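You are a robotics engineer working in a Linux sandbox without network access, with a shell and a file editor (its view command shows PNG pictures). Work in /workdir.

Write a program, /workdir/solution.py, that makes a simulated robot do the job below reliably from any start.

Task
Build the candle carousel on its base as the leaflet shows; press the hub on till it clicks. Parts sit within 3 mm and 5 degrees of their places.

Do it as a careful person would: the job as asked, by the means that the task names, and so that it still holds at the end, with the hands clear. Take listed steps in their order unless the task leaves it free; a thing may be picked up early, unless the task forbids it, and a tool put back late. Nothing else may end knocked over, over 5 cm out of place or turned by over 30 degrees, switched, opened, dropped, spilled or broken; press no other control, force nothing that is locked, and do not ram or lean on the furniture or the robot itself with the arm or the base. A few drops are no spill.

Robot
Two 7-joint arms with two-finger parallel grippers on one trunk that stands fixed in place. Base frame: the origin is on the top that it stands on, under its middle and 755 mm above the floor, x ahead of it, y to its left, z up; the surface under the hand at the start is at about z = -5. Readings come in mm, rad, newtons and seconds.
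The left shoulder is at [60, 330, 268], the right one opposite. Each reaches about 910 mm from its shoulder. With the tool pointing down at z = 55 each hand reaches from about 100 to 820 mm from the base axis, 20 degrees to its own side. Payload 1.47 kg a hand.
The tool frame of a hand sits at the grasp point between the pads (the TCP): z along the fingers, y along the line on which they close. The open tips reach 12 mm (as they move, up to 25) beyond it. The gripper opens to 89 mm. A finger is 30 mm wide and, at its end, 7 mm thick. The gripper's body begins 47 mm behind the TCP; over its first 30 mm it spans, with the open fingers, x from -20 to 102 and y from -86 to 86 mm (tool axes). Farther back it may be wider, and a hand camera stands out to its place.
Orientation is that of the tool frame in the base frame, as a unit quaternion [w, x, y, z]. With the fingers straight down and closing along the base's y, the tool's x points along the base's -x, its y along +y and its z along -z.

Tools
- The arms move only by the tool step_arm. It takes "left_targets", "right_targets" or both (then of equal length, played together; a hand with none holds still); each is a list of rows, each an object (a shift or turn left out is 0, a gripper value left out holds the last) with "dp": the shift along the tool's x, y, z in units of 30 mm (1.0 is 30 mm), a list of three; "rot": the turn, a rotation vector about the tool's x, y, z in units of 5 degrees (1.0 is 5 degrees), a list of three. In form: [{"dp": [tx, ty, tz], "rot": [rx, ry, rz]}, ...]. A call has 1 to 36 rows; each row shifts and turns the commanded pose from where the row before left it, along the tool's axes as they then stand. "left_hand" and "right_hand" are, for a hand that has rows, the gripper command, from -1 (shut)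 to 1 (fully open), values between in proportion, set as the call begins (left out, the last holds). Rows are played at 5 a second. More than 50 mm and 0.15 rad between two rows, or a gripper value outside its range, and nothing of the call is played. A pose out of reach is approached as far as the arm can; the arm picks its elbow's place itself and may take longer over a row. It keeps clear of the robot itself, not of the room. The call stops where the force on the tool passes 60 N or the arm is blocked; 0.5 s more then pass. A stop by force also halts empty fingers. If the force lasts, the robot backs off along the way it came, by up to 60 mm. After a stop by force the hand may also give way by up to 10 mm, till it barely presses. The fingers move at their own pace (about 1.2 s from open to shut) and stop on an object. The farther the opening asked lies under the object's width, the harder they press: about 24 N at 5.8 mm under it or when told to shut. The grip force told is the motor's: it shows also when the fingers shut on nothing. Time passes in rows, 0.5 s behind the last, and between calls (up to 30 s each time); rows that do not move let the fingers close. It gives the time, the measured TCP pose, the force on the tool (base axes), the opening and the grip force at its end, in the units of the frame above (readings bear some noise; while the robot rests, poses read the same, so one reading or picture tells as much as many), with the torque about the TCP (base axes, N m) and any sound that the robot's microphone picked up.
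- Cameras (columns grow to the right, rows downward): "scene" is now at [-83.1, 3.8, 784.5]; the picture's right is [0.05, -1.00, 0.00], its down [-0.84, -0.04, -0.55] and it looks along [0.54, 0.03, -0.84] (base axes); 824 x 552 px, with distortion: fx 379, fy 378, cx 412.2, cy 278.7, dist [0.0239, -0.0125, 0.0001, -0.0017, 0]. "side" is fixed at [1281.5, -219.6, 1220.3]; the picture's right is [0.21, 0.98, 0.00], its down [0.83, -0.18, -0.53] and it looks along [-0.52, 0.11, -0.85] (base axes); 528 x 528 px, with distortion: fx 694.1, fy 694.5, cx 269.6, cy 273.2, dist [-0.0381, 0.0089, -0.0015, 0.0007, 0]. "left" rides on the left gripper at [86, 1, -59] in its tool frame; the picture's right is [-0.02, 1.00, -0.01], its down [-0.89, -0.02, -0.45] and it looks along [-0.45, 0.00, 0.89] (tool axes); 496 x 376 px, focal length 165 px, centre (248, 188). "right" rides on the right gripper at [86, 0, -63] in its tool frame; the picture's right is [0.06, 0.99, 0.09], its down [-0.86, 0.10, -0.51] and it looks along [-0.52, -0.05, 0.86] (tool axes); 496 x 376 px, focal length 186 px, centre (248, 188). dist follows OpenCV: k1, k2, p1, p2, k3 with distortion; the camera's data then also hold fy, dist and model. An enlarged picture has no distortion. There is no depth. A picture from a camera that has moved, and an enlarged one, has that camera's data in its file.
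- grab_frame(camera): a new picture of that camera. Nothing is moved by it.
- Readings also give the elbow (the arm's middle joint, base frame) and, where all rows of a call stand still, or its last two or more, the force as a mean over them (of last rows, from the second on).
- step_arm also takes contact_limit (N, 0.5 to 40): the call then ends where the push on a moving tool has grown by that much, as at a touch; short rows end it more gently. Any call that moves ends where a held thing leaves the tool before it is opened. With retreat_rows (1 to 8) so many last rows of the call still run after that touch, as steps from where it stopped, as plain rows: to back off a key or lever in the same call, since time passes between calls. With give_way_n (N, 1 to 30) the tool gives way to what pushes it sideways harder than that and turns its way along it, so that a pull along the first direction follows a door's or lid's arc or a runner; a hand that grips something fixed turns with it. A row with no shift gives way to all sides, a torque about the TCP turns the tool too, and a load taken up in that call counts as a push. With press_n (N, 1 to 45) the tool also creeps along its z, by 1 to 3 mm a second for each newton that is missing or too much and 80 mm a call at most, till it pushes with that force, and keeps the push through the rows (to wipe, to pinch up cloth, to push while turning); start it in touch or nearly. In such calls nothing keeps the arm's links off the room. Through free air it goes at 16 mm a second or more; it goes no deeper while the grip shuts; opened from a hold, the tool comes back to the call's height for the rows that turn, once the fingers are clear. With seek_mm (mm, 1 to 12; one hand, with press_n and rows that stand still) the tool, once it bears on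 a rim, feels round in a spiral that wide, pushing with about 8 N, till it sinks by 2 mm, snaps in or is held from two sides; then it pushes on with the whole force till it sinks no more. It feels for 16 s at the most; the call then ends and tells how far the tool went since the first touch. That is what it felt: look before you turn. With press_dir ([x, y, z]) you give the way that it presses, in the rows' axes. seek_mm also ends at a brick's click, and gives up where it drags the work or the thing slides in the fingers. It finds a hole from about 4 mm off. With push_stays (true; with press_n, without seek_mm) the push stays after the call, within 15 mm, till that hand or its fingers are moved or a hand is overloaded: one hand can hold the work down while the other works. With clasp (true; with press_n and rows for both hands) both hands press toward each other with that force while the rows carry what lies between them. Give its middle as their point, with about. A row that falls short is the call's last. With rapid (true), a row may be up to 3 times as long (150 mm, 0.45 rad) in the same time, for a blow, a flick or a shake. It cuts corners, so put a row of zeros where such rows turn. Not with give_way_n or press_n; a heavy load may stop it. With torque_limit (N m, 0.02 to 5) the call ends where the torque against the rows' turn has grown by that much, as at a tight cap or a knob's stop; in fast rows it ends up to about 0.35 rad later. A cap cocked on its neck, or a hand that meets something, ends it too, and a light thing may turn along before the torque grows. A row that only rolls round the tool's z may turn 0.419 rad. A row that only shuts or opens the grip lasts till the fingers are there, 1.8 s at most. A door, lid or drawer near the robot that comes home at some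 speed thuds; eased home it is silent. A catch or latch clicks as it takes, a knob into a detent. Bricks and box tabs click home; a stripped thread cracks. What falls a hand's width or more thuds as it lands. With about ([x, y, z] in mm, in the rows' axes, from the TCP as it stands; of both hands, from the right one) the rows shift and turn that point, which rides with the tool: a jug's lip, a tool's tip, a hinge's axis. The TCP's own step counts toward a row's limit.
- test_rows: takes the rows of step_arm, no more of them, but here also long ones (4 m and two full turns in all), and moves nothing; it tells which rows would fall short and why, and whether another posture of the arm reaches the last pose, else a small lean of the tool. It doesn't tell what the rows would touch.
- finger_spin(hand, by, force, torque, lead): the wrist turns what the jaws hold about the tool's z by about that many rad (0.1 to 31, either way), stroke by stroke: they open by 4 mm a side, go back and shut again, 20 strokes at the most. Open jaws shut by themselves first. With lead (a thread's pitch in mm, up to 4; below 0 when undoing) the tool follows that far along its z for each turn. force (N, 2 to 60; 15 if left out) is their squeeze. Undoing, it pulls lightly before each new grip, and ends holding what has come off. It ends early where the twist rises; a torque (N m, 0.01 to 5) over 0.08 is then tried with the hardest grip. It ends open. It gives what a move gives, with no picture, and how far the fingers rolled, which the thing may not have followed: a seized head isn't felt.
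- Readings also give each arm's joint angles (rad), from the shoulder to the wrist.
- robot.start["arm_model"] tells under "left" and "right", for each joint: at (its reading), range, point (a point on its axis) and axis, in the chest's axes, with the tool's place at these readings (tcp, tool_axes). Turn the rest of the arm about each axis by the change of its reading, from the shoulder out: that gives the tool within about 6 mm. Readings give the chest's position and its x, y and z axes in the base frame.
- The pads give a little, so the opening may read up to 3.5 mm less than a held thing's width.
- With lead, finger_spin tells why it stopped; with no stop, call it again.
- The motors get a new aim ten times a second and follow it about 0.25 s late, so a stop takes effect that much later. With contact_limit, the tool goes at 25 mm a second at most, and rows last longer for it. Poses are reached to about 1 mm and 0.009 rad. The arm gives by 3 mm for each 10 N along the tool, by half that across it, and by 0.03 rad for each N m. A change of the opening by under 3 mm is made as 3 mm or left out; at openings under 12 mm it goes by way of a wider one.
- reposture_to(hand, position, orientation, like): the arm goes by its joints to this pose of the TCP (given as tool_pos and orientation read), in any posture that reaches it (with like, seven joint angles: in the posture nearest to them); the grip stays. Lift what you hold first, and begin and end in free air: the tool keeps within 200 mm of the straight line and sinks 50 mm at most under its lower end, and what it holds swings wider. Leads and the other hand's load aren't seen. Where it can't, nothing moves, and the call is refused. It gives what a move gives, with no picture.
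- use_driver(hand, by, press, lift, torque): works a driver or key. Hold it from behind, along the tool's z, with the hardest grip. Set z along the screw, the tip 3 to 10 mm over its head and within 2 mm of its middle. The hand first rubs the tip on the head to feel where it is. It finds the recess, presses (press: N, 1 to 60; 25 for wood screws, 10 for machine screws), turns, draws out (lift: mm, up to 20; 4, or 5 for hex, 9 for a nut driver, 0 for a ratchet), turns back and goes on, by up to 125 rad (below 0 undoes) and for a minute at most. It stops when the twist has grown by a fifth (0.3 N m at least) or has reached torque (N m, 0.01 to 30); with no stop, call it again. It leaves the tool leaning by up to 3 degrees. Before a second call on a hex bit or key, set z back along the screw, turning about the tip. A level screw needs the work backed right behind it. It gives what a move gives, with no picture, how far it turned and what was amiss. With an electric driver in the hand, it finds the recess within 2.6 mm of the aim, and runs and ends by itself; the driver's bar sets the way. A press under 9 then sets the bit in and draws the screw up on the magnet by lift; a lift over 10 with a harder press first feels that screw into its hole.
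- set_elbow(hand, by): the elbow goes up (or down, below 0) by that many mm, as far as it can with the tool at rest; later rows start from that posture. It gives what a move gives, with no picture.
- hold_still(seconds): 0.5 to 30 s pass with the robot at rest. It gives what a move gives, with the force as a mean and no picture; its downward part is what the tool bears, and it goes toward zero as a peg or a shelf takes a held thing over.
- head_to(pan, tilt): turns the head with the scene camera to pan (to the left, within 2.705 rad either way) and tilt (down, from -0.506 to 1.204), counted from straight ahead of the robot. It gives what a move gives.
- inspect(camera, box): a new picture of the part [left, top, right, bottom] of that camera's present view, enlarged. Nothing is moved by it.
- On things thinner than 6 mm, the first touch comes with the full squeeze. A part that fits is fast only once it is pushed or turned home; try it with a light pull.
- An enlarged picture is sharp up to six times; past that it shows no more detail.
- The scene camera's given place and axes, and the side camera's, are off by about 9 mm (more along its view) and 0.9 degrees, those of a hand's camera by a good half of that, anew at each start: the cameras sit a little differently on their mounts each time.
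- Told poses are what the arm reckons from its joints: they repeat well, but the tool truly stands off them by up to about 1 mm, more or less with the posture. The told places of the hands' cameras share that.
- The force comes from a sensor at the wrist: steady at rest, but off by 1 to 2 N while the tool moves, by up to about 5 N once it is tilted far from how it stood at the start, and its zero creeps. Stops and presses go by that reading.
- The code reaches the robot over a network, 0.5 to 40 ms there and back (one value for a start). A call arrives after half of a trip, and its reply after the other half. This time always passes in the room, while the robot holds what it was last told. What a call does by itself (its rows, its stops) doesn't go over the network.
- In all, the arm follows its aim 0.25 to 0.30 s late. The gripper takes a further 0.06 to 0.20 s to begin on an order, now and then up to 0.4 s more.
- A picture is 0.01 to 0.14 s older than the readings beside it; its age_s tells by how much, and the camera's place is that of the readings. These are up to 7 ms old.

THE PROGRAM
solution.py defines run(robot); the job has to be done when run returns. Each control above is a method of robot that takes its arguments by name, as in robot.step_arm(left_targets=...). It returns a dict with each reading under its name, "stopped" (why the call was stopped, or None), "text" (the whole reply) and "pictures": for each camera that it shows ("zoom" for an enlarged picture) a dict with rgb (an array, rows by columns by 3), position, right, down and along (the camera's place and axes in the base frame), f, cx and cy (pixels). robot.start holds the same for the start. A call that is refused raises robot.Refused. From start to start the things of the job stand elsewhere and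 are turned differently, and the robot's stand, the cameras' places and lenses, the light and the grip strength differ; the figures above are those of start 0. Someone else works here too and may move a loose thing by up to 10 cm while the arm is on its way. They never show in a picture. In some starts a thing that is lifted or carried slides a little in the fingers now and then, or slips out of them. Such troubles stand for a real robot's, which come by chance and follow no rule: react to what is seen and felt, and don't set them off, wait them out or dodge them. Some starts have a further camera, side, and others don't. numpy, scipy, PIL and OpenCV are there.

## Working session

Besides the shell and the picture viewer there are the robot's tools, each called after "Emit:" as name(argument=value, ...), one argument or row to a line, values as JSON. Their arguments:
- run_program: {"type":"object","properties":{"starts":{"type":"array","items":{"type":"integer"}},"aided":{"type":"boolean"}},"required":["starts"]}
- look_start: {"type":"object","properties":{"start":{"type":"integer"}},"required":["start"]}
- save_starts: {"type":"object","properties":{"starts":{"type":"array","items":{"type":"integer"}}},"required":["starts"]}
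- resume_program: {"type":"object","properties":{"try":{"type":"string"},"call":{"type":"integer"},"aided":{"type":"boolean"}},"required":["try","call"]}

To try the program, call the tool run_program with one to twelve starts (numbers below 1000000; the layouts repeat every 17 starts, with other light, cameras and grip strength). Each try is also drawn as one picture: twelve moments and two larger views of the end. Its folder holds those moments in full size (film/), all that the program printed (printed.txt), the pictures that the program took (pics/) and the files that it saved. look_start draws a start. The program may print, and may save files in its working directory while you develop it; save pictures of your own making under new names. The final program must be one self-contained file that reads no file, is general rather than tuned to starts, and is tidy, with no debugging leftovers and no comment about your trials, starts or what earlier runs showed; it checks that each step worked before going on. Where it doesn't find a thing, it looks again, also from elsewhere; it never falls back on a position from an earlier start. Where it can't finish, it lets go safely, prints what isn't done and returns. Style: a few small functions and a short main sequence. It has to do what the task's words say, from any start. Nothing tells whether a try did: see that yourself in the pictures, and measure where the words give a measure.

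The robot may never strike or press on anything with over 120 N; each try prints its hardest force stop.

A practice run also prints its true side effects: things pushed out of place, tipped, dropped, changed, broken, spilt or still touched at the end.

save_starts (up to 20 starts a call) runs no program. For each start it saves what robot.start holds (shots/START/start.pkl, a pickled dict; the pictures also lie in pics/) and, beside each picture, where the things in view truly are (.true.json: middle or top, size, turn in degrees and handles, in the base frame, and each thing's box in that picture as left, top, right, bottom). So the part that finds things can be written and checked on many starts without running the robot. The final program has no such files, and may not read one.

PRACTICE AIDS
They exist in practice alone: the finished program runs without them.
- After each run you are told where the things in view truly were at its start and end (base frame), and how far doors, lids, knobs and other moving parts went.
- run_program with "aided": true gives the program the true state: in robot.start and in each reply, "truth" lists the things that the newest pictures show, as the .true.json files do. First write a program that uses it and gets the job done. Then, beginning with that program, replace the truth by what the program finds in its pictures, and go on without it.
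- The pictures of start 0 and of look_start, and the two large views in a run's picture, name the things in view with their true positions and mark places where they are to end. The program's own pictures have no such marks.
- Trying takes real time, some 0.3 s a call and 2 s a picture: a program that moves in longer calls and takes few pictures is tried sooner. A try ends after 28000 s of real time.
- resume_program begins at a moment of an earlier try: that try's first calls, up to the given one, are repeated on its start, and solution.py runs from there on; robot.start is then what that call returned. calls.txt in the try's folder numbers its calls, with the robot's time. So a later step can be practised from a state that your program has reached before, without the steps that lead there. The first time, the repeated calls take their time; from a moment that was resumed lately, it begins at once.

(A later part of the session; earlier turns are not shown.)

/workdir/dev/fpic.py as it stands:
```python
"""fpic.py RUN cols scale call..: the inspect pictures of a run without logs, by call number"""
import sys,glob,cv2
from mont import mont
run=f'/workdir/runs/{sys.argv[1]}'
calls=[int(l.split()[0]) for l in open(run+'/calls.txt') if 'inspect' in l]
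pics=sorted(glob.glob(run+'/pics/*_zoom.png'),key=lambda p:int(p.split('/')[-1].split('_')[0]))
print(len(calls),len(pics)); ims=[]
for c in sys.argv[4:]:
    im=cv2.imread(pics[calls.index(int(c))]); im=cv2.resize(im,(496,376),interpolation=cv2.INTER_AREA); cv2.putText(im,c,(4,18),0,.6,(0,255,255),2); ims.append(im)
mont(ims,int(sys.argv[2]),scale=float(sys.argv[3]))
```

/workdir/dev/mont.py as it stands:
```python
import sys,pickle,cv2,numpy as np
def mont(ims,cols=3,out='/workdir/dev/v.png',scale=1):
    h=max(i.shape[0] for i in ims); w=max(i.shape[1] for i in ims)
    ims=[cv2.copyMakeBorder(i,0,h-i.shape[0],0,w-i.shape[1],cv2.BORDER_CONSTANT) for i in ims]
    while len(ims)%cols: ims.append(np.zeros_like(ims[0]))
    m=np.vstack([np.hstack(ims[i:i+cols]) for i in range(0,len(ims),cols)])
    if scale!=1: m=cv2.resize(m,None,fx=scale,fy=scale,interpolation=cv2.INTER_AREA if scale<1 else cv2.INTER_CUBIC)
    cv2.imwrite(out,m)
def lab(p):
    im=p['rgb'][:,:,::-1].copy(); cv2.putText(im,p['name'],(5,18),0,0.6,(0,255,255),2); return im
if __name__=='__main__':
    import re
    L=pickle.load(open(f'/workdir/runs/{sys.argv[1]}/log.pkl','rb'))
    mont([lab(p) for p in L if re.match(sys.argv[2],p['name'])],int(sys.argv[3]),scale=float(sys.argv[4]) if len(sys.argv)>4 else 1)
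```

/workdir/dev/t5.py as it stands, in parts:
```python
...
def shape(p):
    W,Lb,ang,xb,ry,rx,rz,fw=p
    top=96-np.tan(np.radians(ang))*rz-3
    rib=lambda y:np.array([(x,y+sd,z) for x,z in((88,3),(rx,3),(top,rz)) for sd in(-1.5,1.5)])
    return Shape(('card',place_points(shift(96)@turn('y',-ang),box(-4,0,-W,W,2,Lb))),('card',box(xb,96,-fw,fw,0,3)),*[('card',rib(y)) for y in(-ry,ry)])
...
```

Emit:
run_program(
  starts=[408,409,410,411,412,413,414,415],
)

```text
start 408: the program ran to its end; ended at 1205 s after 877 calls; force stops 0; side effects: none; picture: runs/059_start408/film.png
truly, at the start (base frame, mm): carousel base middle [454.0, -78.0, 31.0], turned -59.0 degrees; carousel turntable middle [232.0, 214.0, 75.0], turned -160.0 degrees; carousel fir middle [386.0, 57.0, 48.0], turned 120.0 degrees; carousel snowman middle [351.0, 118.0, 43.0], turned 120.0 degrees; tealight middle [427.0, 168.0, 18.0], turned -51.0 degrees; carousel post middle [325.0, 22.0, 73.0], turned 120.0 degrees; tealight middle [374.0, 234.0, 18.0], turned 17.0 degrees; carousel post middle [290.0, 83.0, 73.0], turned 120.0 degrees; carousel beam middle [486.0, 179.0, 20.0], turned -60.0 degrees; carousel vane middle [683.0, -195.0, 25.0], turned -60.0 degrees; carousel vane middle [605.0, -240.0, 25.0], turned -60.0 degrees; carousel vane middle [493.0, -273.0, 16.0], turned -13.0 degrees; carousel vane middle [783.0, -270.0, 12.0], turned 136.0 degrees; carousel vane middle [677.0, -366.0, 25.0], turned -60.0 degrees; carousel vane middle [600.0, -411.0, 25.0], turned -60.0 degrees; vane hub middle [400.0, 341.0, 32.0], turned -91.0 degrees
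truly, at the end (base frame, mm): carousel base middle [454.0, -78.0, 31.0], turned -58.0 degrees; carousel turntable middle [454.0, -78.0, 107.0], turned -58.0 degrees; carousel fir middle [436.0, -49.0, 77.0], turned -104.0 degrees; carousel snowman middle [472.0, -107.0, 72.0], turned 65.0 degrees; tealight middle [392.0, -117.0, 36.0], turned 105.0 degrees; carousel post middle [417.0, -19.0, 87.0], turned 132.0 degrees; tealight middle [517.0, -39.0, 36.0], turned 66.0 degrees; carousel post middle [491.0, -138.0, 87.0], turned -86.0 degrees; carousel beam middle [455.0, -78.0, 143.0], turned -58.0 degrees; carousel vane middle [416.0, -16.0, 177.0], turned 122.0 degrees; carousel vane middle [421.0, -141.0, 177.0], turned -118.0 degrees; carousel vane middle [383.0, -80.0, 177.0], turned -178.0 degrees; carousel vane middle [488.0, -14.0, 177.0], turned 62.0 degrees; carousel vane middle [526.0, -75.0, 177.0], turned 2.0 degrees; carousel vane middle [493.0, -139.0, 177.0], turned -58.0 degrees; vane hub middle [454.0, -78.0, 185.0], turned -178.0 degrees
Setback: the fingers did not get the tealight.
The carousel is built.

start 409: the program ran to its end; ended at 1188 s after 863 calls; force stops 0; side effects: none; picture: runs/059_start409/film.png
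truly, at the start (base frame, mm): carousel base middle [513.0, -173.0, 36.0], turned 81.0 degrees; carousel turntable middle [522.0, 174.0, 80.0], turned -180.0 degrees; carousel fir middle [542.0, -24.0, 48.0], turned 101.0 degrees; carousel snowman middle [502.0, 51.0, 43.0], turned -129.0 degrees; tealight middle [602.0, -1.0, 22.0], turned 107.0 degrees; carousel post middle [451.0, 10.0, 77.0], turned -43.0 degrees; tealight middle [618.0, 109.0, 22.0], turned -147.0 degrees; carousel post middle [461.0, 79.0, 77.0], turned 82.0 degrees; carousel beam middle [668.0, 40.0, 25.0], turned -101.0 degrees; carousel vane middle [595.0, -383.0, 29.0], turned -98.0 degrees; carousel vane middle [506.0, -370.0, 29.0], turned -98.0 degrees; carousel vane middle [417.0, -356.0, 29.0], turned -98.0 degrees; carousel vane middle [574.0, -526.0, 29.0], turned -98.0 degrees; carousel vane middle [485.0, -513.0, 29.0], turned -98.0 degrees; carousel vane middle [396.0, -500.0, 29.0], turned -98.0 degrees; vane hub middle [702.0, 238.0, 37.0], turned 161.0 degrees
truly, at the end (base frame, mm): carousel base middle [513.0, -173.0, 36.0], turned 81.0 degrees; carousel turntable middle [513.0, -173.0, 112.0], turned -99.0 degrees; carousel fir middle [519.0, -139.0, 81.0], turned -113.0 degrees; carousel snowman middle [508.0, -206.0, 76.0], turned 141.0 degrees; tealight middle [586.0, -185.0, 40.0], turned 108.0 degrees; carousel post middle [524.0, -104.0, 92.0], turned -25.0 degrees; tealight middle [440.0, -161.0, 40.0], turned 53.0 degrees; carousel post middle [502.0, -242.0, 92.0], turned 160.0 degrees; carousel beam middle [513.0, -173.0, 148.0], turned -99.0 degrees; carousel vane middle [501.0, -244.0, 181.0], turned -100.0 degrees; carousel vane middle [526.0, -102.0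, 181.0], turned 80.0 degrees; carousel vane middle [568.0, -219.0, 181.0], turned -40.0 degrees; carousel vane middle [581.0, -148.0, 181.0], turned 20.0 degrees; carousel vane middle [458.0, -127.0, 181.0], turned 140.0 degrees; carousel vane middle [446.0, -197.0, 181.0], turned -160.0 degrees; vane hub middle [513.0, -173.0, 189.0], turned -160.0 degrees
Setback: the beam has slipped out of the fingers.
Setback: the beam has slipped out of the fingers.
The carousel is built.

start 410: the program ran to its end; ended at 1265 s after 899 calls; force stops 0; side effects: none; picture: runs/059_start410/film.png
truly, at the start (base frame, mm): carousel base middle [502.0, -71.0, 33.0], turned -168.0 degrees; carousel turntable middle [435.0, 336.0, 77.0], turned -69.0 degrees; carousel fir middle [704.0, -76.0, 45.0], turned -145.0 degrees; carousel snowman middle [671.0, 32.0, 40.0], turned 131.0 degrees; tealight middle [570.0, 168.0, 19.0], turned 177.0 degrees; carousel post middle [422.0, 71.0, 74.0], turned 82.0 degrees; tealight middle [396.0, 182.0, 19.0], turned -98.0 degrees; carousel post middle [408.0, 140.0, 74.0], turned 28.0 degrees; carousel beam middle [611.0, 187.0, 22.0], turned 116.0 degrees; carousel vane middle [726.0, -214.0, 18.0], turned 128.0 degrees; carousel vane middle [606.0, -265.0, 26.0], turned -78.0 degrees; carousel vane middle [464.0, -314.0, 10.0], turned -79.0 degrees; carousel vane middle [724.0, -388.0, 26.0], turned -78.0 degrees; carousel vane middle [636.0, -407.0, 26.0], turned -78.0 degrees; carousel vane middle [548.0, -426.0, 26.0], turned -78.0 degrees; vane hub middle [584.0, 354.0, 34.0], turned -178.0 degrees
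truly, at the end (base frame, mm): carousel base middle [503.0, -71.0, 33.0], turned -168.0 degrees; carousel turntable middle [503.0, -71.0, 109.0], turned -167.0 degrees; carousel fir middle [537.0, -64.0, 78.0], turned -79.0 degrees; carousel snowman middle [470.0, -79.0, 73.0], turned 116.0 degrees; tealight middle [518.0, -144.0, 37.0], turned 85.0 degrees; carousel post middle [434.0, -85.0, 89.0], turned 40.0 degrees; tealight middle [488.0, 1.0, 37.0], turned -88.0 degrees; carousel post middle [572.0, -57.0, 89.0], turned 180.0 degrees; carousel beam middle [503.0, -71.0, 145.0], turned 12.0 degrees; carousel vane middle [455.0, -18.0, 179.0], turned 132.0 degrees; carousel vane middle [551.0, -125.0, 179.0], turned -48.0 degrees; carousel vane middle [573.0, -57.0, 179.0], turned 12.0 degrees; carousel vane middle [526.0, -3.0, 179.0], turned 72.0 degrees; carousel vane middle [480.0, -140.0, 179.0], turned -108.0 degrees; carousel vane middle [432.0, -85.0, 179.0], turned -168.0 degrees; vane hub middle [503.0, -71.0, 186.0], turned 12.0 degrees
Setback: stopped (right hand): the held thing left the tool; the commanded pose is now the measured one.
Setback: the fir has slipped out of the fingers.
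The carousel is built.

start 411: the program ran to its end; ended at 1275 s after 898 calls; force stops 0; side effects: none; picture: runs/059_start411/film.png
truly, at the start (base frame, mm): carousel base middle [463.0, -73.0, 27.0], turned 131.0 degrees; carousel turntable middle [205.0, 141.0, 71.0], turned -133.0 degrees; carousel fir middle [338.0, 44.0, 44.0], turned -160.0 degrees; carousel snowman middle [364.0, 95.0, 15.0], turned 87.0 degrees; tealight middle [367.0, 127.0, 14.0], turned 177.0 degrees; carousel post middle [276.0, -28.0, 65.0], turned 109.0 degrees; tealight middle [331.0, 169.0, 14.0], turned -50.0 degrees; carousel post middle [231.0, 77.0, 65.0], turned 32.0 degrees; carousel beam middle [431.0, 184.0, 16.0], turned -59.0 degrees; carousel vane middle [673.0, -154.0, 20.0], turned -50.0 degrees; carousel vane middle [604.0, -211.0, 20.0], turned -50.0 degrees; carousel vane middle [535.0, -269.0, 20.0], turned -50.0 degrees; carousel vane middle [766.0, -265.0, 20.0], turned -50.0 degrees; carousel vane middle [697.0, -323.0, 20.0], turned -50.0 degrees; carousel vane middle [628.0, -380.0, 20.0], turned -50.0 degrees; vane hub middle [309.0, 338.0, 28.0], turned 119.0 degrees
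truly, at the end (base frame, mm): carousel base middle [463.0, -73.0, 27.0], turned 131.0 degrees; carousel turntable middle [463.0, -73.0, 103.0], turned 131.0 degrees; carousel fir middle [486.0, -99.0, 73.0], turned 177.0 degrees; carousel snowman middle [441.0, -48.0, 68.0], turned 13.0 degrees; tealight middle [518.0, -24.0, 31.0], turned -83.0 degrees; carousel post middle [417.0, -20.0, 83.0], turned 89.0 degrees; tealight middle [408.0, -123.0, 31.0], turned -149.0 degrees; carousel post middle [510.0, -126.0, 83.0], turned -167.0 degrees; carousel beam middle [464.0, -73.0, 139.0], turned -48.0 degrees; carousel vane middle [441.0, -142.0, 173.0], turned -108.0 degrees; carousel vane middle [415.0, -19.0, 173.0], turned 132.0 degrees; carousel vane middle [511.0, -127.0, 173.0], turned -48.0 degrees; carousel vane middle [534.0, -58.0, 173.0], turned 12.0 degrees; carousel vane middle [486.0, -5.0, 173.0], turned 72.0 degrees; carousel vane middle [393.0, -88.0, 173.0], turned -168.0 degrees; vane hub middle [463.0, -73.0, 180.0], turned -48.0 degrees
The carousel is built.

start 412: the program ran to its end; ended at 1567 s after 1026 calls; force stops 0; side effects: none; picture: runs/059_start412/film.png
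truly, at the start (base frame, mm): carousel base middle [515.0, -101.0, 35.0], turned 88.0 degrees; carousel turntable middle [351.0, 272.0, 79.0], turned -148.0 degrees; carousel fir middle [436.0, 49.0, 48.0], turned 8.0 degrees; carousel snowman middle [527.0, 96.0, 23.0], turned 121.0 degrees; tealight middle [675.0, -32.0, 18.0], turned 132.0 degrees; carousel post middle [395.0, 61.0, 77.0], turned 58.0 degrees; tealight middle [439.0, 214.0, 22.0], turned 3.0 degrees; carousel post middle [382.0, 129.0, 77.0], turned 100.0 degrees; carousel beam middle [600.0, 154.0, 24.0], turned 100.0 degrees; carousel vane middle [706.0, -207.0, 13.0], turned 98.0 degrees; carousel vane middle [569.0, -281.0, 28.0], turned -80.0 degrees; carousel vane middle [480.0, -297.0, 28.0], turned -80.0 degrees; carousel vane middle [704.0, -419.0, 16.0], turned 153.0 degrees; carousel vane middle [595.0, -424.0, 28.0], turned -80.0 degrees; carousel vane middle [506.0, -440.0, 28.0], turned -80.0 degrees; vane hub middle [512.0, 331.0, 36.0], turned 123.0 degrees
truly, at the end (base frame, mm): carousel base middle [508.0, -130.0, 35.0], turned 88.0 degrees; carousel turntable middle [509.0, -131.0, 111.0], turned 87.0 degrees; carousel fir middle [507.0, -165.0, 81.0], turned -69.0 degrees; carousel snowman middle [510.0, -97.0, 76.0], turned -91.0 degrees; tealight middle [583.0, -134.0, 39.0], turned -120.0 degrees; carousel post middle [512.0, -61.0, 91.0], turned -99.0 degrees; tealight middle [435.0, -127.0, 39.0], turned -176.0 degrees; carousel post middle [506.0, -201.0, 91.0], turned -135.0 degrees; carousel beam middle [509.0, -131.0, 147.0], turned -93.0 degrees; carousel vane middle [573.0, -98.0, 181.0], turned 27.0 degrees; carousel vane middle [512.0, -59.0, 181.0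], turned 87.0 degrees; carousel vane middle [569.0, -170.0, 181.0], turned -33.0 degrees; carousel vane middle [445.0, -163.0, 181.0], turned -153.0 degrees; carousel vane middle [505.0, -203.0, 181.0], turned -93.0 degrees; carousel vane middle [448.0, -91.0, 181.0], turned 147.0 degrees; vane hub middle [509.0, -131.0, 188.0], turned 87.0 degrees
Setback: the right camera does not show the base where it should be.
Setback: stopped (right hand): the held thing left the tool; the commanded pose is now the measured one.
Setback: the vane has slipped out of the fingers.
The carousel is built.

start 413: the program ran to its end; ended at 1064 s after 780 calls; force stops 0; side effects: none; picture: runs/059_start413/film.png
truly, at the start (base frame, mm): carousel base middle [516.0, -74.0, 32.0], turned -92.0 degrees; carousel turntable middle [501.0, 325.0, 76.0], turned 129.0 degrees; carousel fir middle [643.0, -148.0, 44.0], turned -161.0 degrees; carousel snowman middle [664.0, -52.0, 39.0], turned 133.0 degrees; tealight middle [579.0, 141.0, 18.0], turned 160.0 degrees; carousel post middle [423.0, 68.0, 70.0], turned -126.0 degrees; tealight middle [616.0, 264.0, 18.0], turned 81.0 degrees; carousel post middle [438.0, 162.0, 73.0], turned -83.0 degrees; carousel beam middle [662.0, 137.0, 18.0], turned 59.0 degrees; carousel vane middle [630.0, -279.0, 25.0], turned -91.0 degrees; carousel vane middle [540.0, -277.0, 25.0], turned -91.0 degrees; carousel vane middle [450.0, -276.0, 25.0], turned -91.0 degrees; carousel vane middle [627.0, -424.0, 25.0], turned -91.0 degrees; carousel vane middle [537.0, -422.0, 25.0], turned -91.0 degrees; carousel vane middle [447.0, -421.0, 25.0], turned -91.0 degrees; vane hub middle [677.0, 333.0, 33.0], turned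 -73.0 degrees
truly, at the end (base frame, mm): carousel base middle [516.0, -74.0, 32.0], turned -92.0 degrees; carousel turntable middle [517.0, -74.0, 108.0], turned 86.0 degrees; carousel fir middle [515.0, -108.0, 77.0], turned 176.0 degrees; carousel snowman middle [519.0, -40.0, 72.0], turned 70.0 degrees; tealight middle [590.0, -78.0, 36.0], turned 137.0 degrees; carousel post middle [519.0, -4.0, 88.0], turned 89.0 degrees; tealight middle [443.0, -72.0, 36.0], turned -87.0 degrees; carousel post middle [514.0, -145.0, 88.0], turned 100.0 degrees; carousel beam middle [517.0, -74.0, 144.0], turned 88.0 degrees; carousel vane middle [456.0, -36.0, 177.0], turned 148.0 degrees; carousel vane middle [514.0, -146.0, 177.0], turned -92.0 degrees; carousel vane middle [519.0, -2.0, 177.0], turned 88.0 degrees; carousel vane middle [580.0, -41.0, 177.0], turned 28.0 degrees; carousel vane middle [577.0, -113.0, 177.0], turned -32.0 degrees; carousel vane middle [453.0, -108.0, 177.0], turned -152.0 degrees; vane hub middle [517.0, -74.0, 185.0], turned 28.0 degrees
Setback: the fingers did not get the tealight.
The carousel is built.

start 414: the program ran to its end; ended at 1117 s after 788 calls; force stops 0; side effects: none; picture: runs/059_start414/film.png
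truly, at the start (base frame, mm): carousel base middle [531.0, -133.0, 32.0], turned -106.0 degrees; carousel turntable middle [524.0, 272.0, 76.0], turned 127.0 degrees; carousel fir middle [490.0, 49.0, 44.0], turned -62.0 degrees; carousel snowman middle [583.0, 113.0, 39.0], turned -175.0 degrees; tealight middle [586.0, 59.0, 18.0], turned -167.0 degrees; carousel post middle [449.0, 61.0, 73.0], turned 86.0 degrees; tealight middle [607.0, 154.0, 18.0], turned -140.0 degrees; carousel post middle [454.0, 131.0, 73.0], turned -36.0 degrees; carousel beam middle [662.0, 94.0, 21.0], turned -102.0 degrees; carousel vane middle [705.0, -168.0, 7.0], turned -119.0 degrees; carousel vane middle [530.0, -313.0, 25.0], turned -94.0 degrees; carousel vane middle [240.0, -314.0, 4.0], turned -34.0 degrees; carousel vane middle [630.0, -373.0, 13.0], turned -179.0 degrees; carousel vane middle [519.0, -457.0, 25.0], turned -94.0 degrees; carousel vane middle [430.0, -451.0, 25.0], turned -94.0 degrees; vane hub middle [670.0, 258.0, 33.0], turned 52.0 degrees
truly, at the end (base frame, mm): carousel base middle [531.0, -133.0, 32.0], turned -107.0 degrees; carousel turntable middle [531.0, -133.0, 108.0], turned 73.0 degrees; carousel fir middle [521.0, -166.0, 77.0], turned -153.0 degrees; carousel snowman middle [541.0, -101.0, 72.0], turned -172.0 degrees; tealight middle [460.0, -111.0, 36.0], turned 50.0 degrees; carousel post middle [551.0, -66.0, 88.0], turned -157.0 degrees; tealight middle [602.0, -154.0, 36.0], turned -55.0 degrees; carousel post middle [510.0, -200.0, 88.0], turned 88.0 degrees; carousel beam middle [531.0, -133.0, 144.0], turned -107.0 degrees; carousel vane middle [601.0, -116.0, 178.0], turned 14.0 degrees; carousel vane middle [481.0, -81.0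, 178.0], turned 134.0 degrees; carousel vane middle [461.0, -150.0, 177.0], turned -166.0 degrees; carousel vane middle [551.0, -64.0, 178.0], turned 74.0 degrees; carousel vane middle [581.0, -185.0, 178.0], turned -46.0 degrees; carousel vane middle [511.0, -202.0, 177.0], turned -106.0 degrees; vane hub middle [531.0, -133.0, 185.0], turned 74.0 degrees
The carousel is built.

start 415: the program ran to its end; ended at 1048 s after 744 calls; force stops 0; side effects: none; picture: runs/059_start415/film.png
truly, at the start (base frame, mm): carousel base middle [537.0, -116.0, 32.0], turned 87.0 degrees; carousel turntable middle [450.0, 278.0, 76.0], turned 103.0 degrees; carousel fir middle [466.0, 3.0, 20.0], turned 176.0 degrees; carousel snowman middle [467.0, 144.0, 44.0], turned 108.0 degrees; tealight middle [549.0, 129.0, 18.0], turned -68.0 degrees; carousel post middle [395.0, 76.0, 73.0], turned 88.0 degrees; tealight middle [545.0, 207.0, 18.0], turned -171.0 degrees; carousel post middle [398.0, 146.0, 73.0], turned 0.0 degrees; carousel beam middle [623.0, 145.0, 21.0], turned -99.0 degrees; carousel vane middle [582.0, -298.0, 25.0], turned -92.0 degrees; carousel vane middle [492.0, -294.0, 25.0], turned -92.0 degrees; carousel vane middle [402.0, -291.0, 25.0], turned -92.0 degrees; carousel vane middle [577.0, -443.0, 25.0], turned -92.0 degrees; carousel vane middle [487.0, -439.0, 25.0], turned -92.0 degrees; carousel vane middle [397.0, -436.0, 25.0], turned -92.0 degrees; vane hub middle [637.0, 312.0, 33.0], turned 144.0 degrees
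truly, at the end (base frame, mm): carousel base middle [537.0, -116.0, 32.0], turned 87.0 degrees; carousel turntable middle [537.0, -115.0, 108.0], turned 86.0 degrees; carousel fir middle [535.0, -149.0, 77.0], turned 11.0 degrees; carousel snowman middle [540.0, -82.0, 72.0], turned -139.0 degrees; tealight middle [464.0, -112.0, 36.0], turned -177.0 degrees; carousel post middle [540.0, -46.0, 88.0], turned 128.0 degrees; tealight middle [611.0, -119.0, 36.0], turned -80.0 degrees; carousel post middle [534.0, -185.0, 88.0], turned 126.0 degrees; carousel beam middle [537.0, -116.0, 144.0], turned 87.0 degrees; carousel vane middle [542.0, -44.0, 178.0], turned 86.0 degrees; carousel vane middle [533.0, -187.0, 178.0], turned -94.0 degrees; carousel vane middle [473.0, -147.0, 178.0], turned -154.0 degrees; carousel vane middle [597.0, -155.0, 178.0], turned -34.0 degrees; carousel vane middle [478.0, -75.0, 178.0], turned 146.0 degrees; carousel vane middle [602.0, -83.0, 178.0], turned 26.0 degrees; vane hub middle [537.0, -115.0, 185.0], turned -94.0 degrees
The carousel is built.
```

```bash
cd /workdir/dev; D=../runs/059_start412; C=$(awk '$4=="inspect" && $1>=12 && $1<=45 {printf "%s ", $1}' $D/calls.txt | cut -d' ' -f1-8); echo $C; python fpic.py 059_start412 4 0.55 $C
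```

```text
14 17 22 26 32 40 44 45
232 232
```

View /workdir/dev/v.png

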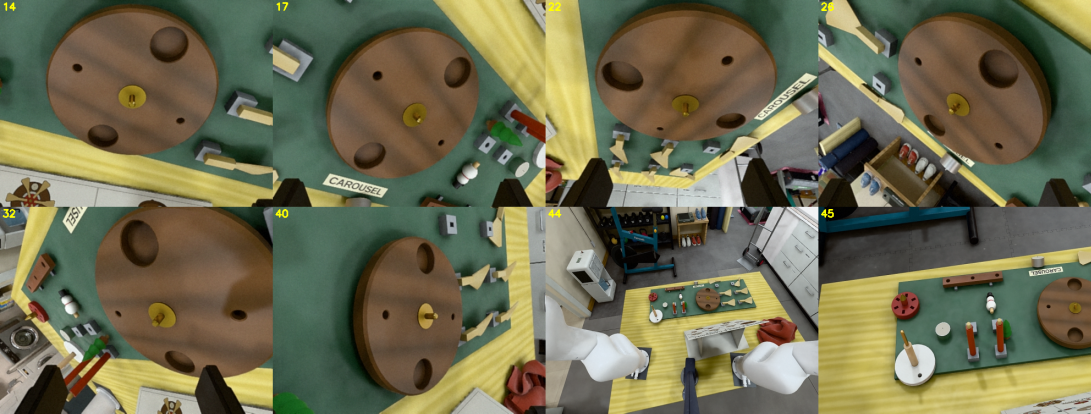

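Emit:
run_program(
  starts=[416,417,418,419,420,421,422,423,424],
)

```text
start 416: the program ran to its end; ended at 1287 s after 867 calls; force stops 0; side effects: none; picture: runs/060_start416/film.png
truly, at the start (base frame, mm): carousel base middle [464.0, -225.0, 27.0], turned 64.0 degrees; carousel turntable middle [479.0, 188.0, 71.0], turned -44.0 degrees; carousel fir middle [475.0, -85.0, 39.0], turned -25.0 degrees; carousel snowman middle [471.0, 2.0, 39.0], turned -178.0 degrees; tealight middle [535.0, -96.0, 14.0], turned -50.0 degrees; carousel post middle [385.0, -48.0, 68.0], turned -45.0 degrees; tealight middle [568.0, 20.0, 14.0], turned 135.0 degrees; carousel post middle [403.0, 20.0, 68.0], turned 75.0 degrees; carousel beam middle [610.0, -51.0, 16.0], turned 75.0 degrees; carousel vane middle [550.0, -422.0, 5.0], turned 78.0 degrees; carousel vane middle [397.0, -431.0, 20.0], turned -105.0 degrees; carousel vane middle [310.0, -408.0, 20.0], turned -105.0 degrees; carousel vane middle [447.0, -594.0, 20.0], turned -105.0 degrees; carousel vane middle [360.0, -571.0, 20.0], turned -105.0 degrees; carousel vane middle [273.0, -548.0, 20.0], turned -105.0 degrees; vane hub middle [591.0, 115.0, 28.0], turned -153.0 degrees
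truly, at the end (base frame, mm): carousel base middle [463.0, -225.0, 27.0], turned 64.0 degrees; carousel turntable middle [463.0, -225.0, 103.0], turned 64.0 degrees; carousel fir middle [448.0, -255.0, 72.0], turned 121.0 degrees; carousel snowman middle [478.0, -194.0, 67.0], turned 104.0 degrees; tealight middle [397.0, -193.0, 31.0], turned 88.0 degrees; carousel post middle [495.0, -162.0, 83.0], turned -108.0 degrees; tealight middle [529.0, -259.0, 31.0], turned 123.0 degrees; carousel post middle [432.0, -288.0, 83.0], turned -59.0 degrees; carousel beam middle [464.0, -225.0, 139.0], turned 63.0 degrees; carousel vane middle [535.0, -220.0, 173.0], turned 4.0 degrees; carousel vane middle [423.0, -165.0, 173.0], turned 124.0 degrees; carousel vane middle [503.0, -285.0, 173.0], turned -56.0 degrees; carousel vane middle [431.0, -289.0, 173.0], turned -116.0 degrees; carousel vane middle [495.0, -160.0, 173.0], turned 64.0 degrees; carousel vane middle [392.0, -229.0, 173.0], turned -176.0 degrees; vane hub middle [463.0, -225.0, 180.0], turned 64.0 degrees
The carousel is built.

start 417: the program ran to its end; ended at 1154 s after 789 calls; force stops 0; side effects: none; picture: runs/060_start417/film.png
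truly, at the start (base frame, mm): carousel base middle [381.0, -40.0, 32.0], turned 47.0 degrees; carousel turntable middle [84.0, 128.0, 76.0], turned 156.0 degrees; carousel fir middle [589.0, 2.0, 45.0], turned 2.0 degrees; carousel snowman middle [440.0, 152.0, 40.0], turned 172.0 degrees; tealight middle [493.0, 77.0, 19.0], turned 39.0 degrees; carousel post middle [244.0, -14.0, 70.0], turned -24.0 degrees; tealight middle [250.0, 179.0, 19.0], turned -36.0 degrees; carousel post middle [177.0, 52.0, 74.0], turned 161.0 degrees; carousel beam middle [315.0, 208.0, 21.0], turned -31.0 degrees; carousel vane middle [637.0, -87.0, 25.0], turned -41.0 degrees; carousel vane middle [578.0, -155.0, 25.0], turned -41.0 degrees; carousel vane middle [518.0, -222.0, 25.0], turned -41.0 degrees; carousel vane middle [746.0, -183.0, 25.0], turned -41.0 degrees; carousel vane middle [687.0, -251.0, 25.0], turned -41.0 degrees; carousel vane middle [627.0, -318.0, 25.0], turned -41.0 degrees; vane hub middle [245.0, 319.0, 33.0], turned 32.0 degrees
truly, at the end (base frame, mm): carousel base middle [381.0, -39.0, 32.0], turned 47.0 degrees; carousel turntable middle [381.0, -39.0, 108.0], turned -134.0 degrees; carousel fir middle [405.0, -15.0, 78.0], turned -29.0 degrees; carousel snowman middle [357.0, -64.0, 73.0], turned 68.0 degrees; tealight middle [436.0, -89.0, 36.0], turned 48.0 degrees; carousel post middle [429.0, 12.0, 88.0], turned 55.0 degrees; tealight middle [327.0, 11.0, 36.0], turned 55.0 degrees; carousel post middle [334.0, -91.0, 88.0], turned 108.0 degrees; carousel beam middle [381.0, -39.0, 144.0], turned -132.0 degrees; carousel vane middle [451.0, -56.0, 178.0], turned -14.0 degrees; carousel vane middle [311.0, -22.0, 178.0], turned 166.0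 degrees; carousel vane middle [361.0, 30.0, 178.0], turned 106.0 degrees; carousel vane middle [431.0, 13.0, 178.0], turned 46.0 degrees; carousel vane middle [402.0, -108.0, 178.0], turned -74.0 degrees; carousel vane middle [332.0, -91.0, 178.0], turned -134.0 degrees; vane hub middle [381.0, -39.0, 185.0], turned 106.0 degrees
The carousel is built.

start 418: the program ran to its end; ended at 1329 s after 889 calls; force stops 0; side effects: none; picture: runs/060_start418/film.png
truly, at the start (base frame, mm): carousel base middle [485.0, -84.0, 35.0], turned 29.0 degrees; carousel turntable middle [307.0, 222.0, 79.0], turned -40.0 degrees; carousel fir middle [655.0, -86.0, 47.0], turned -66.0 degrees; carousel snowman middle [477.0, 62.0, 23.0], turned -137.0 degrees; tealight middle [518.0, 107.0, 22.0], turned 122.0 degrees; carousel post middle [375.0, 28.0, 76.0], turned 91.0 degrees; tealight middle [434.0, 202.0, 22.0], turned 177.0 degrees; carousel post middle [357.0, 95.0, 76.0], turned 105.0 degrees; carousel beam middle [572.0, 120.0, 24.0], turned -105.0 degrees; carousel vane middle [675.0, -194.0, 16.0], turned 127.0 degrees; carousel vane middle [575.0, -299.0, 28.0], turned -75.0 degrees; carousel vane middle [376.0, -396.0, 8.0], turned 32.0 degrees; carousel vane middle [699.0, -416.0, 28.0], turned -75.0 degrees; carousel vane middle [612.0, -439.0, 28.0], turned -75.0 degrees; carousel vane middle [525.0, -462.0, 28.0], turned -75.0 degrees; vane hub middle [528.0, 336.0, 36.0], turned -174.0 degrees
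truly, at the end (base frame, mm): carousel base middle [485.0, -84.0, 35.0], turned 29.0 degrees; carousel turntable middle [486.0, -84.0, 111.0], turned -151.0 degrees; carousel fir middle [515.0, -67.0, 80.0], turned 48.0 degrees; carousel snowman middle [456.0, -100.0, 75.0], turned -15.0 degrees; tealight middle [522.0, -148.0, 39.0], turned 65.0 degrees; carousel post middle [425.0, -118.0, 91.0], turned -107.0 degrees; tealight middle [450.0, -20.0, 39.0], turned -45.0 degrees; carousel post middle [547.0, -50.0, 91.0], turned 106.0 degrees; carousel beam middle [486.0, -84.0, 147.0], turned -151.0 degrees; carousel vane middle [423.0, -119.0, 181.0], turned -151.0 degrees; carousel vane middle [548.0, -120.0, 181.0], turned -31.0 degrees; carousel vane middle [549.0, -49.0, 181.0], turned 29.0 degrees; carousel vane middle [487.0, -12.0, 181.0], turned 89.0 degrees; carousel vane middle [424.0, -47.0, 181.0], turned 149.0 degrees; carousel vane middle [485.0, -156.0, 181.0], turned -91.0 degrees; vane hub middle [486.0, -84.0, 188.0], turned 29.0 degrees
The carousel is built.

start 419: the program ran to its end; ended at 1230 s after 870 calls; force stops 0; side effects: none; picture: runs/060_start419/film.png
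truly, at the start (base frame, mm): carousel base middle [437.0, -79.0, 32.0], turned 110.0 degrees; carousel turntable middle [193.0, 221.0, 76.0], turned -147.0 degrees; carousel fir middle [329.0, 35.0, 44.0], turned -140.0 degrees; carousel snowman middle [305.0, 131.0, 44.0], turned 119.0 degrees; tealight middle [383.0, 150.0, 19.0], turned 172.0 degrees; carousel post middle [277.0, 36.0, 73.0], turned 119.0 degrees; tealight middle [341.0, 207.0, 19.0], turned -165.0 degrees; carousel post middle [243.0, 97.0, 73.0], turned 115.0 degrees; carousel beam middle [439.0, 181.0, 21.0], turned 97.0 degrees; carousel vane middle [665.0, -147.0, 10.0], turned -114.0 degrees; carousel vane middle [550.0, -233.0, 25.0], turned -61.0 degrees; carousel vane middle [471.0, -276.0, 25.0], turned -61.0 degrees; carousel vane middle [699.0, -317.0, 25.0], turned -61.0 degrees; carousel vane middle [620.0, -360.0, 25.0], turned -61.0 degrees; carousel vane middle [541.0, -403.0, 25.0], turned -61.0 degrees; vane hub middle [334.0, 339.0, 33.0], turned -168.0 degrees
truly, at the end (base frame, mm): carousel base middle [439.0, -79.0, 32.0], turned 111.0 degrees; carousel turntable middle [439.0, -79.0, 108.0], turned -68.0 degrees; carousel fir middle [426.0, -48.0, 77.0], turned -3.0 degrees; carousel snowman middle [451.0, -111.0, 72.0], turned 56.0 degrees; tealight middle [369.0, -106.0, 36.0], turned -9.0 degrees; carousel post middle [413.0, -14.0, 88.0], turned 70.0 degrees; tealight middle [507.0, -52.0, 36.0], turned -124.0 degrees; carousel post middle [464.0, -144.0, 88.0], turned 19.0 degrees; carousel beam middle [439.0, -80.0, 144.0], turned -69.0 degrees; carousel vane middle [394.0, -136.0, 178.0], turned -128.0 degrees; carousel vane middle [510.0, -89.0, 178.0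], turned -8.0 degrees; carousel vane middle [367.0, -69.0, 178.0], turned 172.0 degrees; carousel vane middle [466.0, -146.0, 178.0], turned -68.0 degrees; carousel vane middle [412.0, -13.0, 178.0], turned 112.0 degrees; carousel vane middle [483.0, -23.0, 178.0], turned 52.0 degrees; vane hub middle [439.0, -79.0, 185.0], turned -128.0 degrees
Setback: the fingers did not get the tealight.
Setback: the fingers did not get the tealight.
The carousel is built.

start 420: the program ran to its end; ended at 1047 s after 754 calls; force stops 0; side effects: none; picture: runs/060_start420/film.png
truly, at the start (base frame, mm): carousel base middle [441.0, -67.0, 30.0], turned 137.0 degrees; carousel turntable middle [189.0, 139.0, 74.0], turned 177.0 degrees; carousel fir middle [309.0, 108.0, 43.0], turned -133.0 degrees; carousel snowman middle [549.0, 68.0, 38.0], turned -35.0 degrees; tealight middle [380.0, 164.0, 17.0], turned 111.0 degrees; carousel post middle [270.0, 24.0, 72.0], turned 129.0 degrees; tealight middle [313.0, 203.0, 17.0], turned 137.0 degrees; carousel post middle [226.0, 79.0, 72.0], turned -26.0 degrees; carousel beam middle [415.0, 215.0, 19.0], turned -48.0 degrees; carousel vane middle [655.0, -138.0, 24.0], turned -51.0 degrees; carousel vane middle [585.0, -194.0, 24.0], turned -51.0 degrees; carousel vane middle [486.0, -240.0, 16.0], turned 19.0 degrees; carousel vane middle [781.0, -245.0, 12.0], turned -115.0 degrees; carousel vane middle [675.0, -308.0, 24.0], turned -51.0 degrees; carousel vane middle [605.0, -364.0, 24.0], turned -51.0 degrees; vane hub middle [249.0, 238.0, 31.0], turned -158.0 degrees
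truly, at the end (base frame, mm): carousel base middle [443.0, -68.0, 30.0], turned 138.0 degrees; carousel turntable middle [443.0, -68.0, 106.0], turned 138.0 degrees; carousel fir middle [468.0, -91.0, 76.0], turned -159.0 degrees; carousel snowman middle [418.0, -45.0, 71.0], turned -147.0 degrees; tealight middle [393.0, -122.0, 35.0], turned -45.0 degrees; carousel post middle [494.0, -115.0, 86.0], turned 139.0 degrees; tealight middle [493.0, -13.0, 35.0], turned -147.0 degrees; carousel post middle [391.0, -20.0, 86.0], turned -7.0 degrees; carousel beam middle [443.0, -68.0, 142.0], turned -43.0 degrees; carousel vane middle [389.0, -20.0, 176.0], turned 138.0 degrees; carousel vane middle [497.0, -116.0, 176.0], turned -42.0 degrees; carousel vane middle [511.0, -45.0, 176.0], turned 18.0 degrees; carousel vane middle [375.0, -90.0, 176.0], turned -162.0 degrees; carousel vane middle [458.0, 3.0, 176.0], turned 78.0 degrees; carousel vane middle [428.0, -138.0, 176.0], turned -102.0 degrees; vane hub middle [443.0, -68.0, 184.0], turned -42.0 degrees
The carousel is built.

start 421: the program ran to its end; ended at 1128 s after 798 calls; force stops 0; side effects: none; picture: runs/060_start421/film.png
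truly, at the start (base frame, mm): carousel base middle [544.0, -364.0, 32.0], turned 85.0 degrees; carousel turntable middle [495.0, 41.0, 76.0], turned -141.0 degrees; carousel fir middle [481.0, -90.0, 20.0], turned -178.0 degrees; carousel snowman middle [604.0, -198.0, 40.0], turned 149.0 degrees; tealight middle [598.0, -130.0, 19.0], turned -36.0 degrees; carousel post middle [443.0, -146.0, 74.0], turned 81.0 degrees; tealight middle [625.0, -26.0, 19.0], turned -50.0 degrees; carousel post middle [454.0, -77.0, 74.0], turned -134.0 degrees; carousel beam middle [671.0, -132.0, 21.0], turned -111.0 degrees; carousel vane middle [582.0, -540.0, 25.0], turned -99.0 degrees; carousel vane middle [493.0, -526.0, 25.0], turned -99.0 degrees; carousel vane middle [404.0, -511.0, 25.0], turned -99.0 degrees; carousel vane middle [559.0, -683.0, 25.0], turned -99.0 degrees; carousel vane middle [470.0, -669.0, 25.0], turned -99.0 degrees; carousel vane middle [381.0, -654.0, 25.0], turned -99.0 degrees; vane hub middle [703.0, 36.0, 33.0], turned -162.0 degrees
truly, at the end (base frame, mm): carousel base middle [545.0, -364.0, 32.0], turned 85.0 degrees; carousel turntable middle [545.0, -364.0, 108.0], turned -95.0 degrees; carousel fir middle [548.0, -330.0, 78.0], turned -65.0 degrees; carousel snowman middle [542.0, -398.0, 73.0], turned 61.0 degrees; tealight middle [618.0, -370.0, 36.0], turned -9.0 degrees; carousel post middle [551.0, -294.0, 88.0], turned 70.0 degrees; tealight middle [471.0, -358.0, 36.0], turned 142.0 degrees; carousel post middle [538.0, -434.0, 88.0], turned 36.0 degrees; carousel beam middle [545.0, -364.0, 144.0], turned 85.0 degrees; carousel vane middle [551.0, -292.0, 178.0], turned 85.0 degrees; carousel vane middle [538.0, -436.0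, 178.0], turned -95.0 degrees; carousel vane middle [610.0, -334.0, 178.0], turned 25.0 degrees; carousel vane middle [480.0, -394.0, 178.0], turned -155.0 degrees; carousel vane middle [486.0, -322.0, 178.0], turned 145.0 degrees; carousel vane middle [604.0, -405.0, 178.0], turned -35.0 degrees; vane hub middle [545.0, -364.0, 185.0], turned -95.0 degrees
The carousel is built.

start 422: the program ran to its end; ended at 1388 s after 963 calls; force stops 0; side effects: none; picture: runs/060_start422/film.png
truly, at the start (base frame, mm): carousel base middle [520.0, -91.0, 33.0], turned 109.0 degrees; carousel turntable middle [350.0, 239.0, 77.0], turned -130.0 degrees; carousel fir middle [434.0, 59.0, 45.0], turned 164.0 degrees; carousel snowman middle [528.0, 60.0, 40.0], turned -180.0 degrees; tealight middle [510.0, 149.0, 20.0], turned 29.0 degrees; carousel post middle [394.0, 52.0, 74.0], turned -32.0 degrees; tealight middle [479.0, 211.0, 20.0], turned 9.0 degrees; carousel post middle [378.0, 120.0, 74.0], turned 15.0 degrees; carousel beam middle [594.0, 155.0, 22.0], turned 103.0 degrees; carousel vane middle [679.0, -52.0, 12.0], turned 108.0 degrees; carousel vane middle [584.0, -281.0, 26.0], turned -77.0 degrees; carousel vane middle [496.0, -301.0, 26.0], turned -77.0 degrees; carousel vane middle [757.0, -373.0, 11.0], turned -105.0 degrees; carousel vane middle [617.0, -422.0, 26.0], turned -77.0 degrees; carousel vane middle [531.0, -415.0, 24.0], turned 60.0 degrees; vane hub middle [532.0, 336.0, 34.0], turned 124.0 degrees
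truly, at the end (base frame, mm): carousel base middle [520.0, -91.0, 33.0], turned 109.0 degrees; carousel turntable middle [521.0, -91.0, 109.0], turned 106.0 degrees; carousel fir middle [530.0, -124.0, 78.0], turned 87.0 degrees; carousel snowman middle [512.0, -59.0, 73.0], turned -110.0 degrees; tealight middle [451.0, -116.0, 37.0], turned -101.0 degrees; carousel post middle [498.0, -25.0, 89.0], turned -165.0 degrees; tealight middle [590.0, -67.0, 37.0], turned 100.0 degrees; carousel post middle [544.0, -157.0, 89.0], turned 136.0 degrees; carousel beam middle [521.0, -91.0, 145.0], turned 109.0 degrees; carousel vane middle [544.0, -159.0, 179.0], turned -71.0 degrees; carousel vane middle [497.0, -23.0, 179.0], turned 109.0 degrees; carousel vane middle [474.0, -146.0, 179.0], turned -131.0 degrees; carousel vane middle [568.0, -36.0, 179.0], turned 49.0 degrees; carousel vane middle [450.0, -78.0, 179.0], turned 169.0 degrees; carousel vane middle [592.0, -104.0, 179.0], turned -11.0 degrees; vane hub middle [521.0, -91.0, 186.0], turned 109.0 degrees
Setback: the fingers did not get the hub.
Setback: the vane cannot be put there as it is held.
The carousel is built.

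start 423: the simulator could not run this start; take another

start 424: the program ran to its end; ended at 1409 s after 986 calls; force stops 0; side effects: none; picture: runs/060_start424/film.png
truly, at the start (base frame, mm): carousel base middle [569.0, -32.0, 32.0], turned 93.0 degrees; carousel turntable middle [442.0, 321.0, 76.0], turned 40.0 degrees; carousel fir middle [512.0, 133.0, 49.0], turned 100.0 degrees; carousel snowman middle [445.0, 246.0, 20.0], turned -83.0 degrees; tealight middle [575.0, 173.0, 18.0], turned -65.0 degrees; carousel post middle [443.0, 121.0, 73.0], turned 100.0 degrees; tealight middle [558.0, 267.0, 18.0], turned -63.0 degrees; carousel post middle [430.0, 190.0, 73.0], turned 102.0 degrees; carousel beam middle [644.0, 200.0, 21.0], turned -77.0 degrees; carousel vane middle [752.0, -179.0, 10.0], turned -121.0 degrees; carousel vane middle [616.0, -221.0, 25.0], turned -80.0 degrees; carousel vane middle [527.0, -237.0, 25.0], turned -80.0 degrees; carousel vane middle [750.0, -334.0, 13.0], turned -145.0 degrees; carousel vane middle [641.0, -364.0, 25.0], turned -80.0 degrees; carousel vane middle [505.0, -422.0, 10.0], turned -66.0 degrees; vane hub middle [607.0, 338.0, 33.0], turned 62.0 degrees
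truly, at the end (base frame, mm): carousel base middle [569.0, -32.0, 32.0], turned 93.0 degrees; carousel turntable middle [569.0, -32.0, 108.0], turned -87.0 degrees; carousel fir middle [567.0, 2.0, 77.0], turned 144.0 degrees; carousel snowman middle [571.0, -66.0, 72.0], turned 164.0 degrees; tealight middle [495.0, -35.0, 36.0], turned -145.0 degrees; carousel post middle [566.0, 38.0, 88.0], turned 68.0 degrees; tealight middle [643.0, -29.0, 36.0], turned 43.0 degrees; carousel post middle [573.0, -102.0, 88.0], turned 48.0 degrees; carousel beam middle [569.0, -32.0, 144.0], turned 93.0 degrees; carousel vane middle [505.0, 1.0, 178.0], turned 153.0 degrees; carousel vane middle [565.0, 40.0, 178.0], turned 93.0 degrees; carousel vane middle [572.0, -104.0, 178.0], turned -87.0 degrees; carousel vane middle [509.0, -71.0, 178.0], turned -147.0 degrees; carousel vane middle [633.0, -65.0, 178.0], turned -27.0 degrees; carousel vane middle [629.0, 7.0, 177.0], turned 33.0 degrees; vane hub middle [569.0, -32.0, 185.0], turned -27.0 degrees
The turntable has slid in the fingers.
Setback: stopped (right hand): the held thing left the tool; the commanded pose is now the measured one.
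Setback: the vane has slipped out of the fingers.
Setback: stopped (left hand): the held thing left the tool; the commanded pose is now the measured one.
Setback: the vane has slipped out of the fingers.
Setback: the vane cannot be put there as it is held.
The carousel is built.
```

```bash
cd /workdir; md5sum solution.py dev/final_059.py runs/060_start424/solution.py; python -c "
import cv2
im=cv2.imread('runs/060_start424/film.png'); import glob
p=sorted(glob.glob('runs/060_start424/film/*.png'))[-1]; im=cv2.imread(p); cv2.imwrite('dev/v.png',cv2.resize(im,None,fx=900/im.shape[1],fy=900/im.shape[1]))"
```

```text
1844728c1aeb3d0712b6e84cb0513429  solution.py
1844728c1aeb3d0712b6e84cb0513429  dev/final_059.py
1844728c1aeb3d0712b6e84cb0513429  runs/060_start424/solution.py
```

View /workdir/dev/v.png

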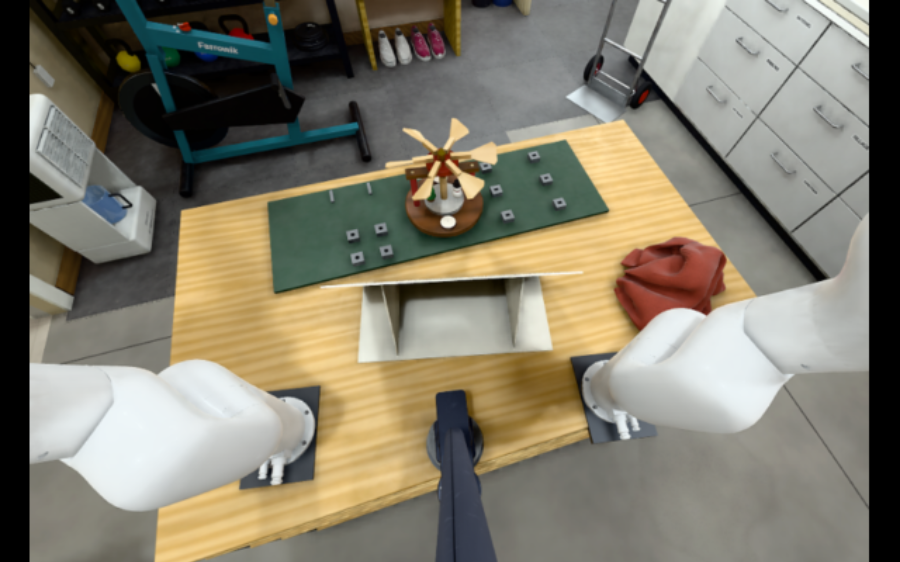

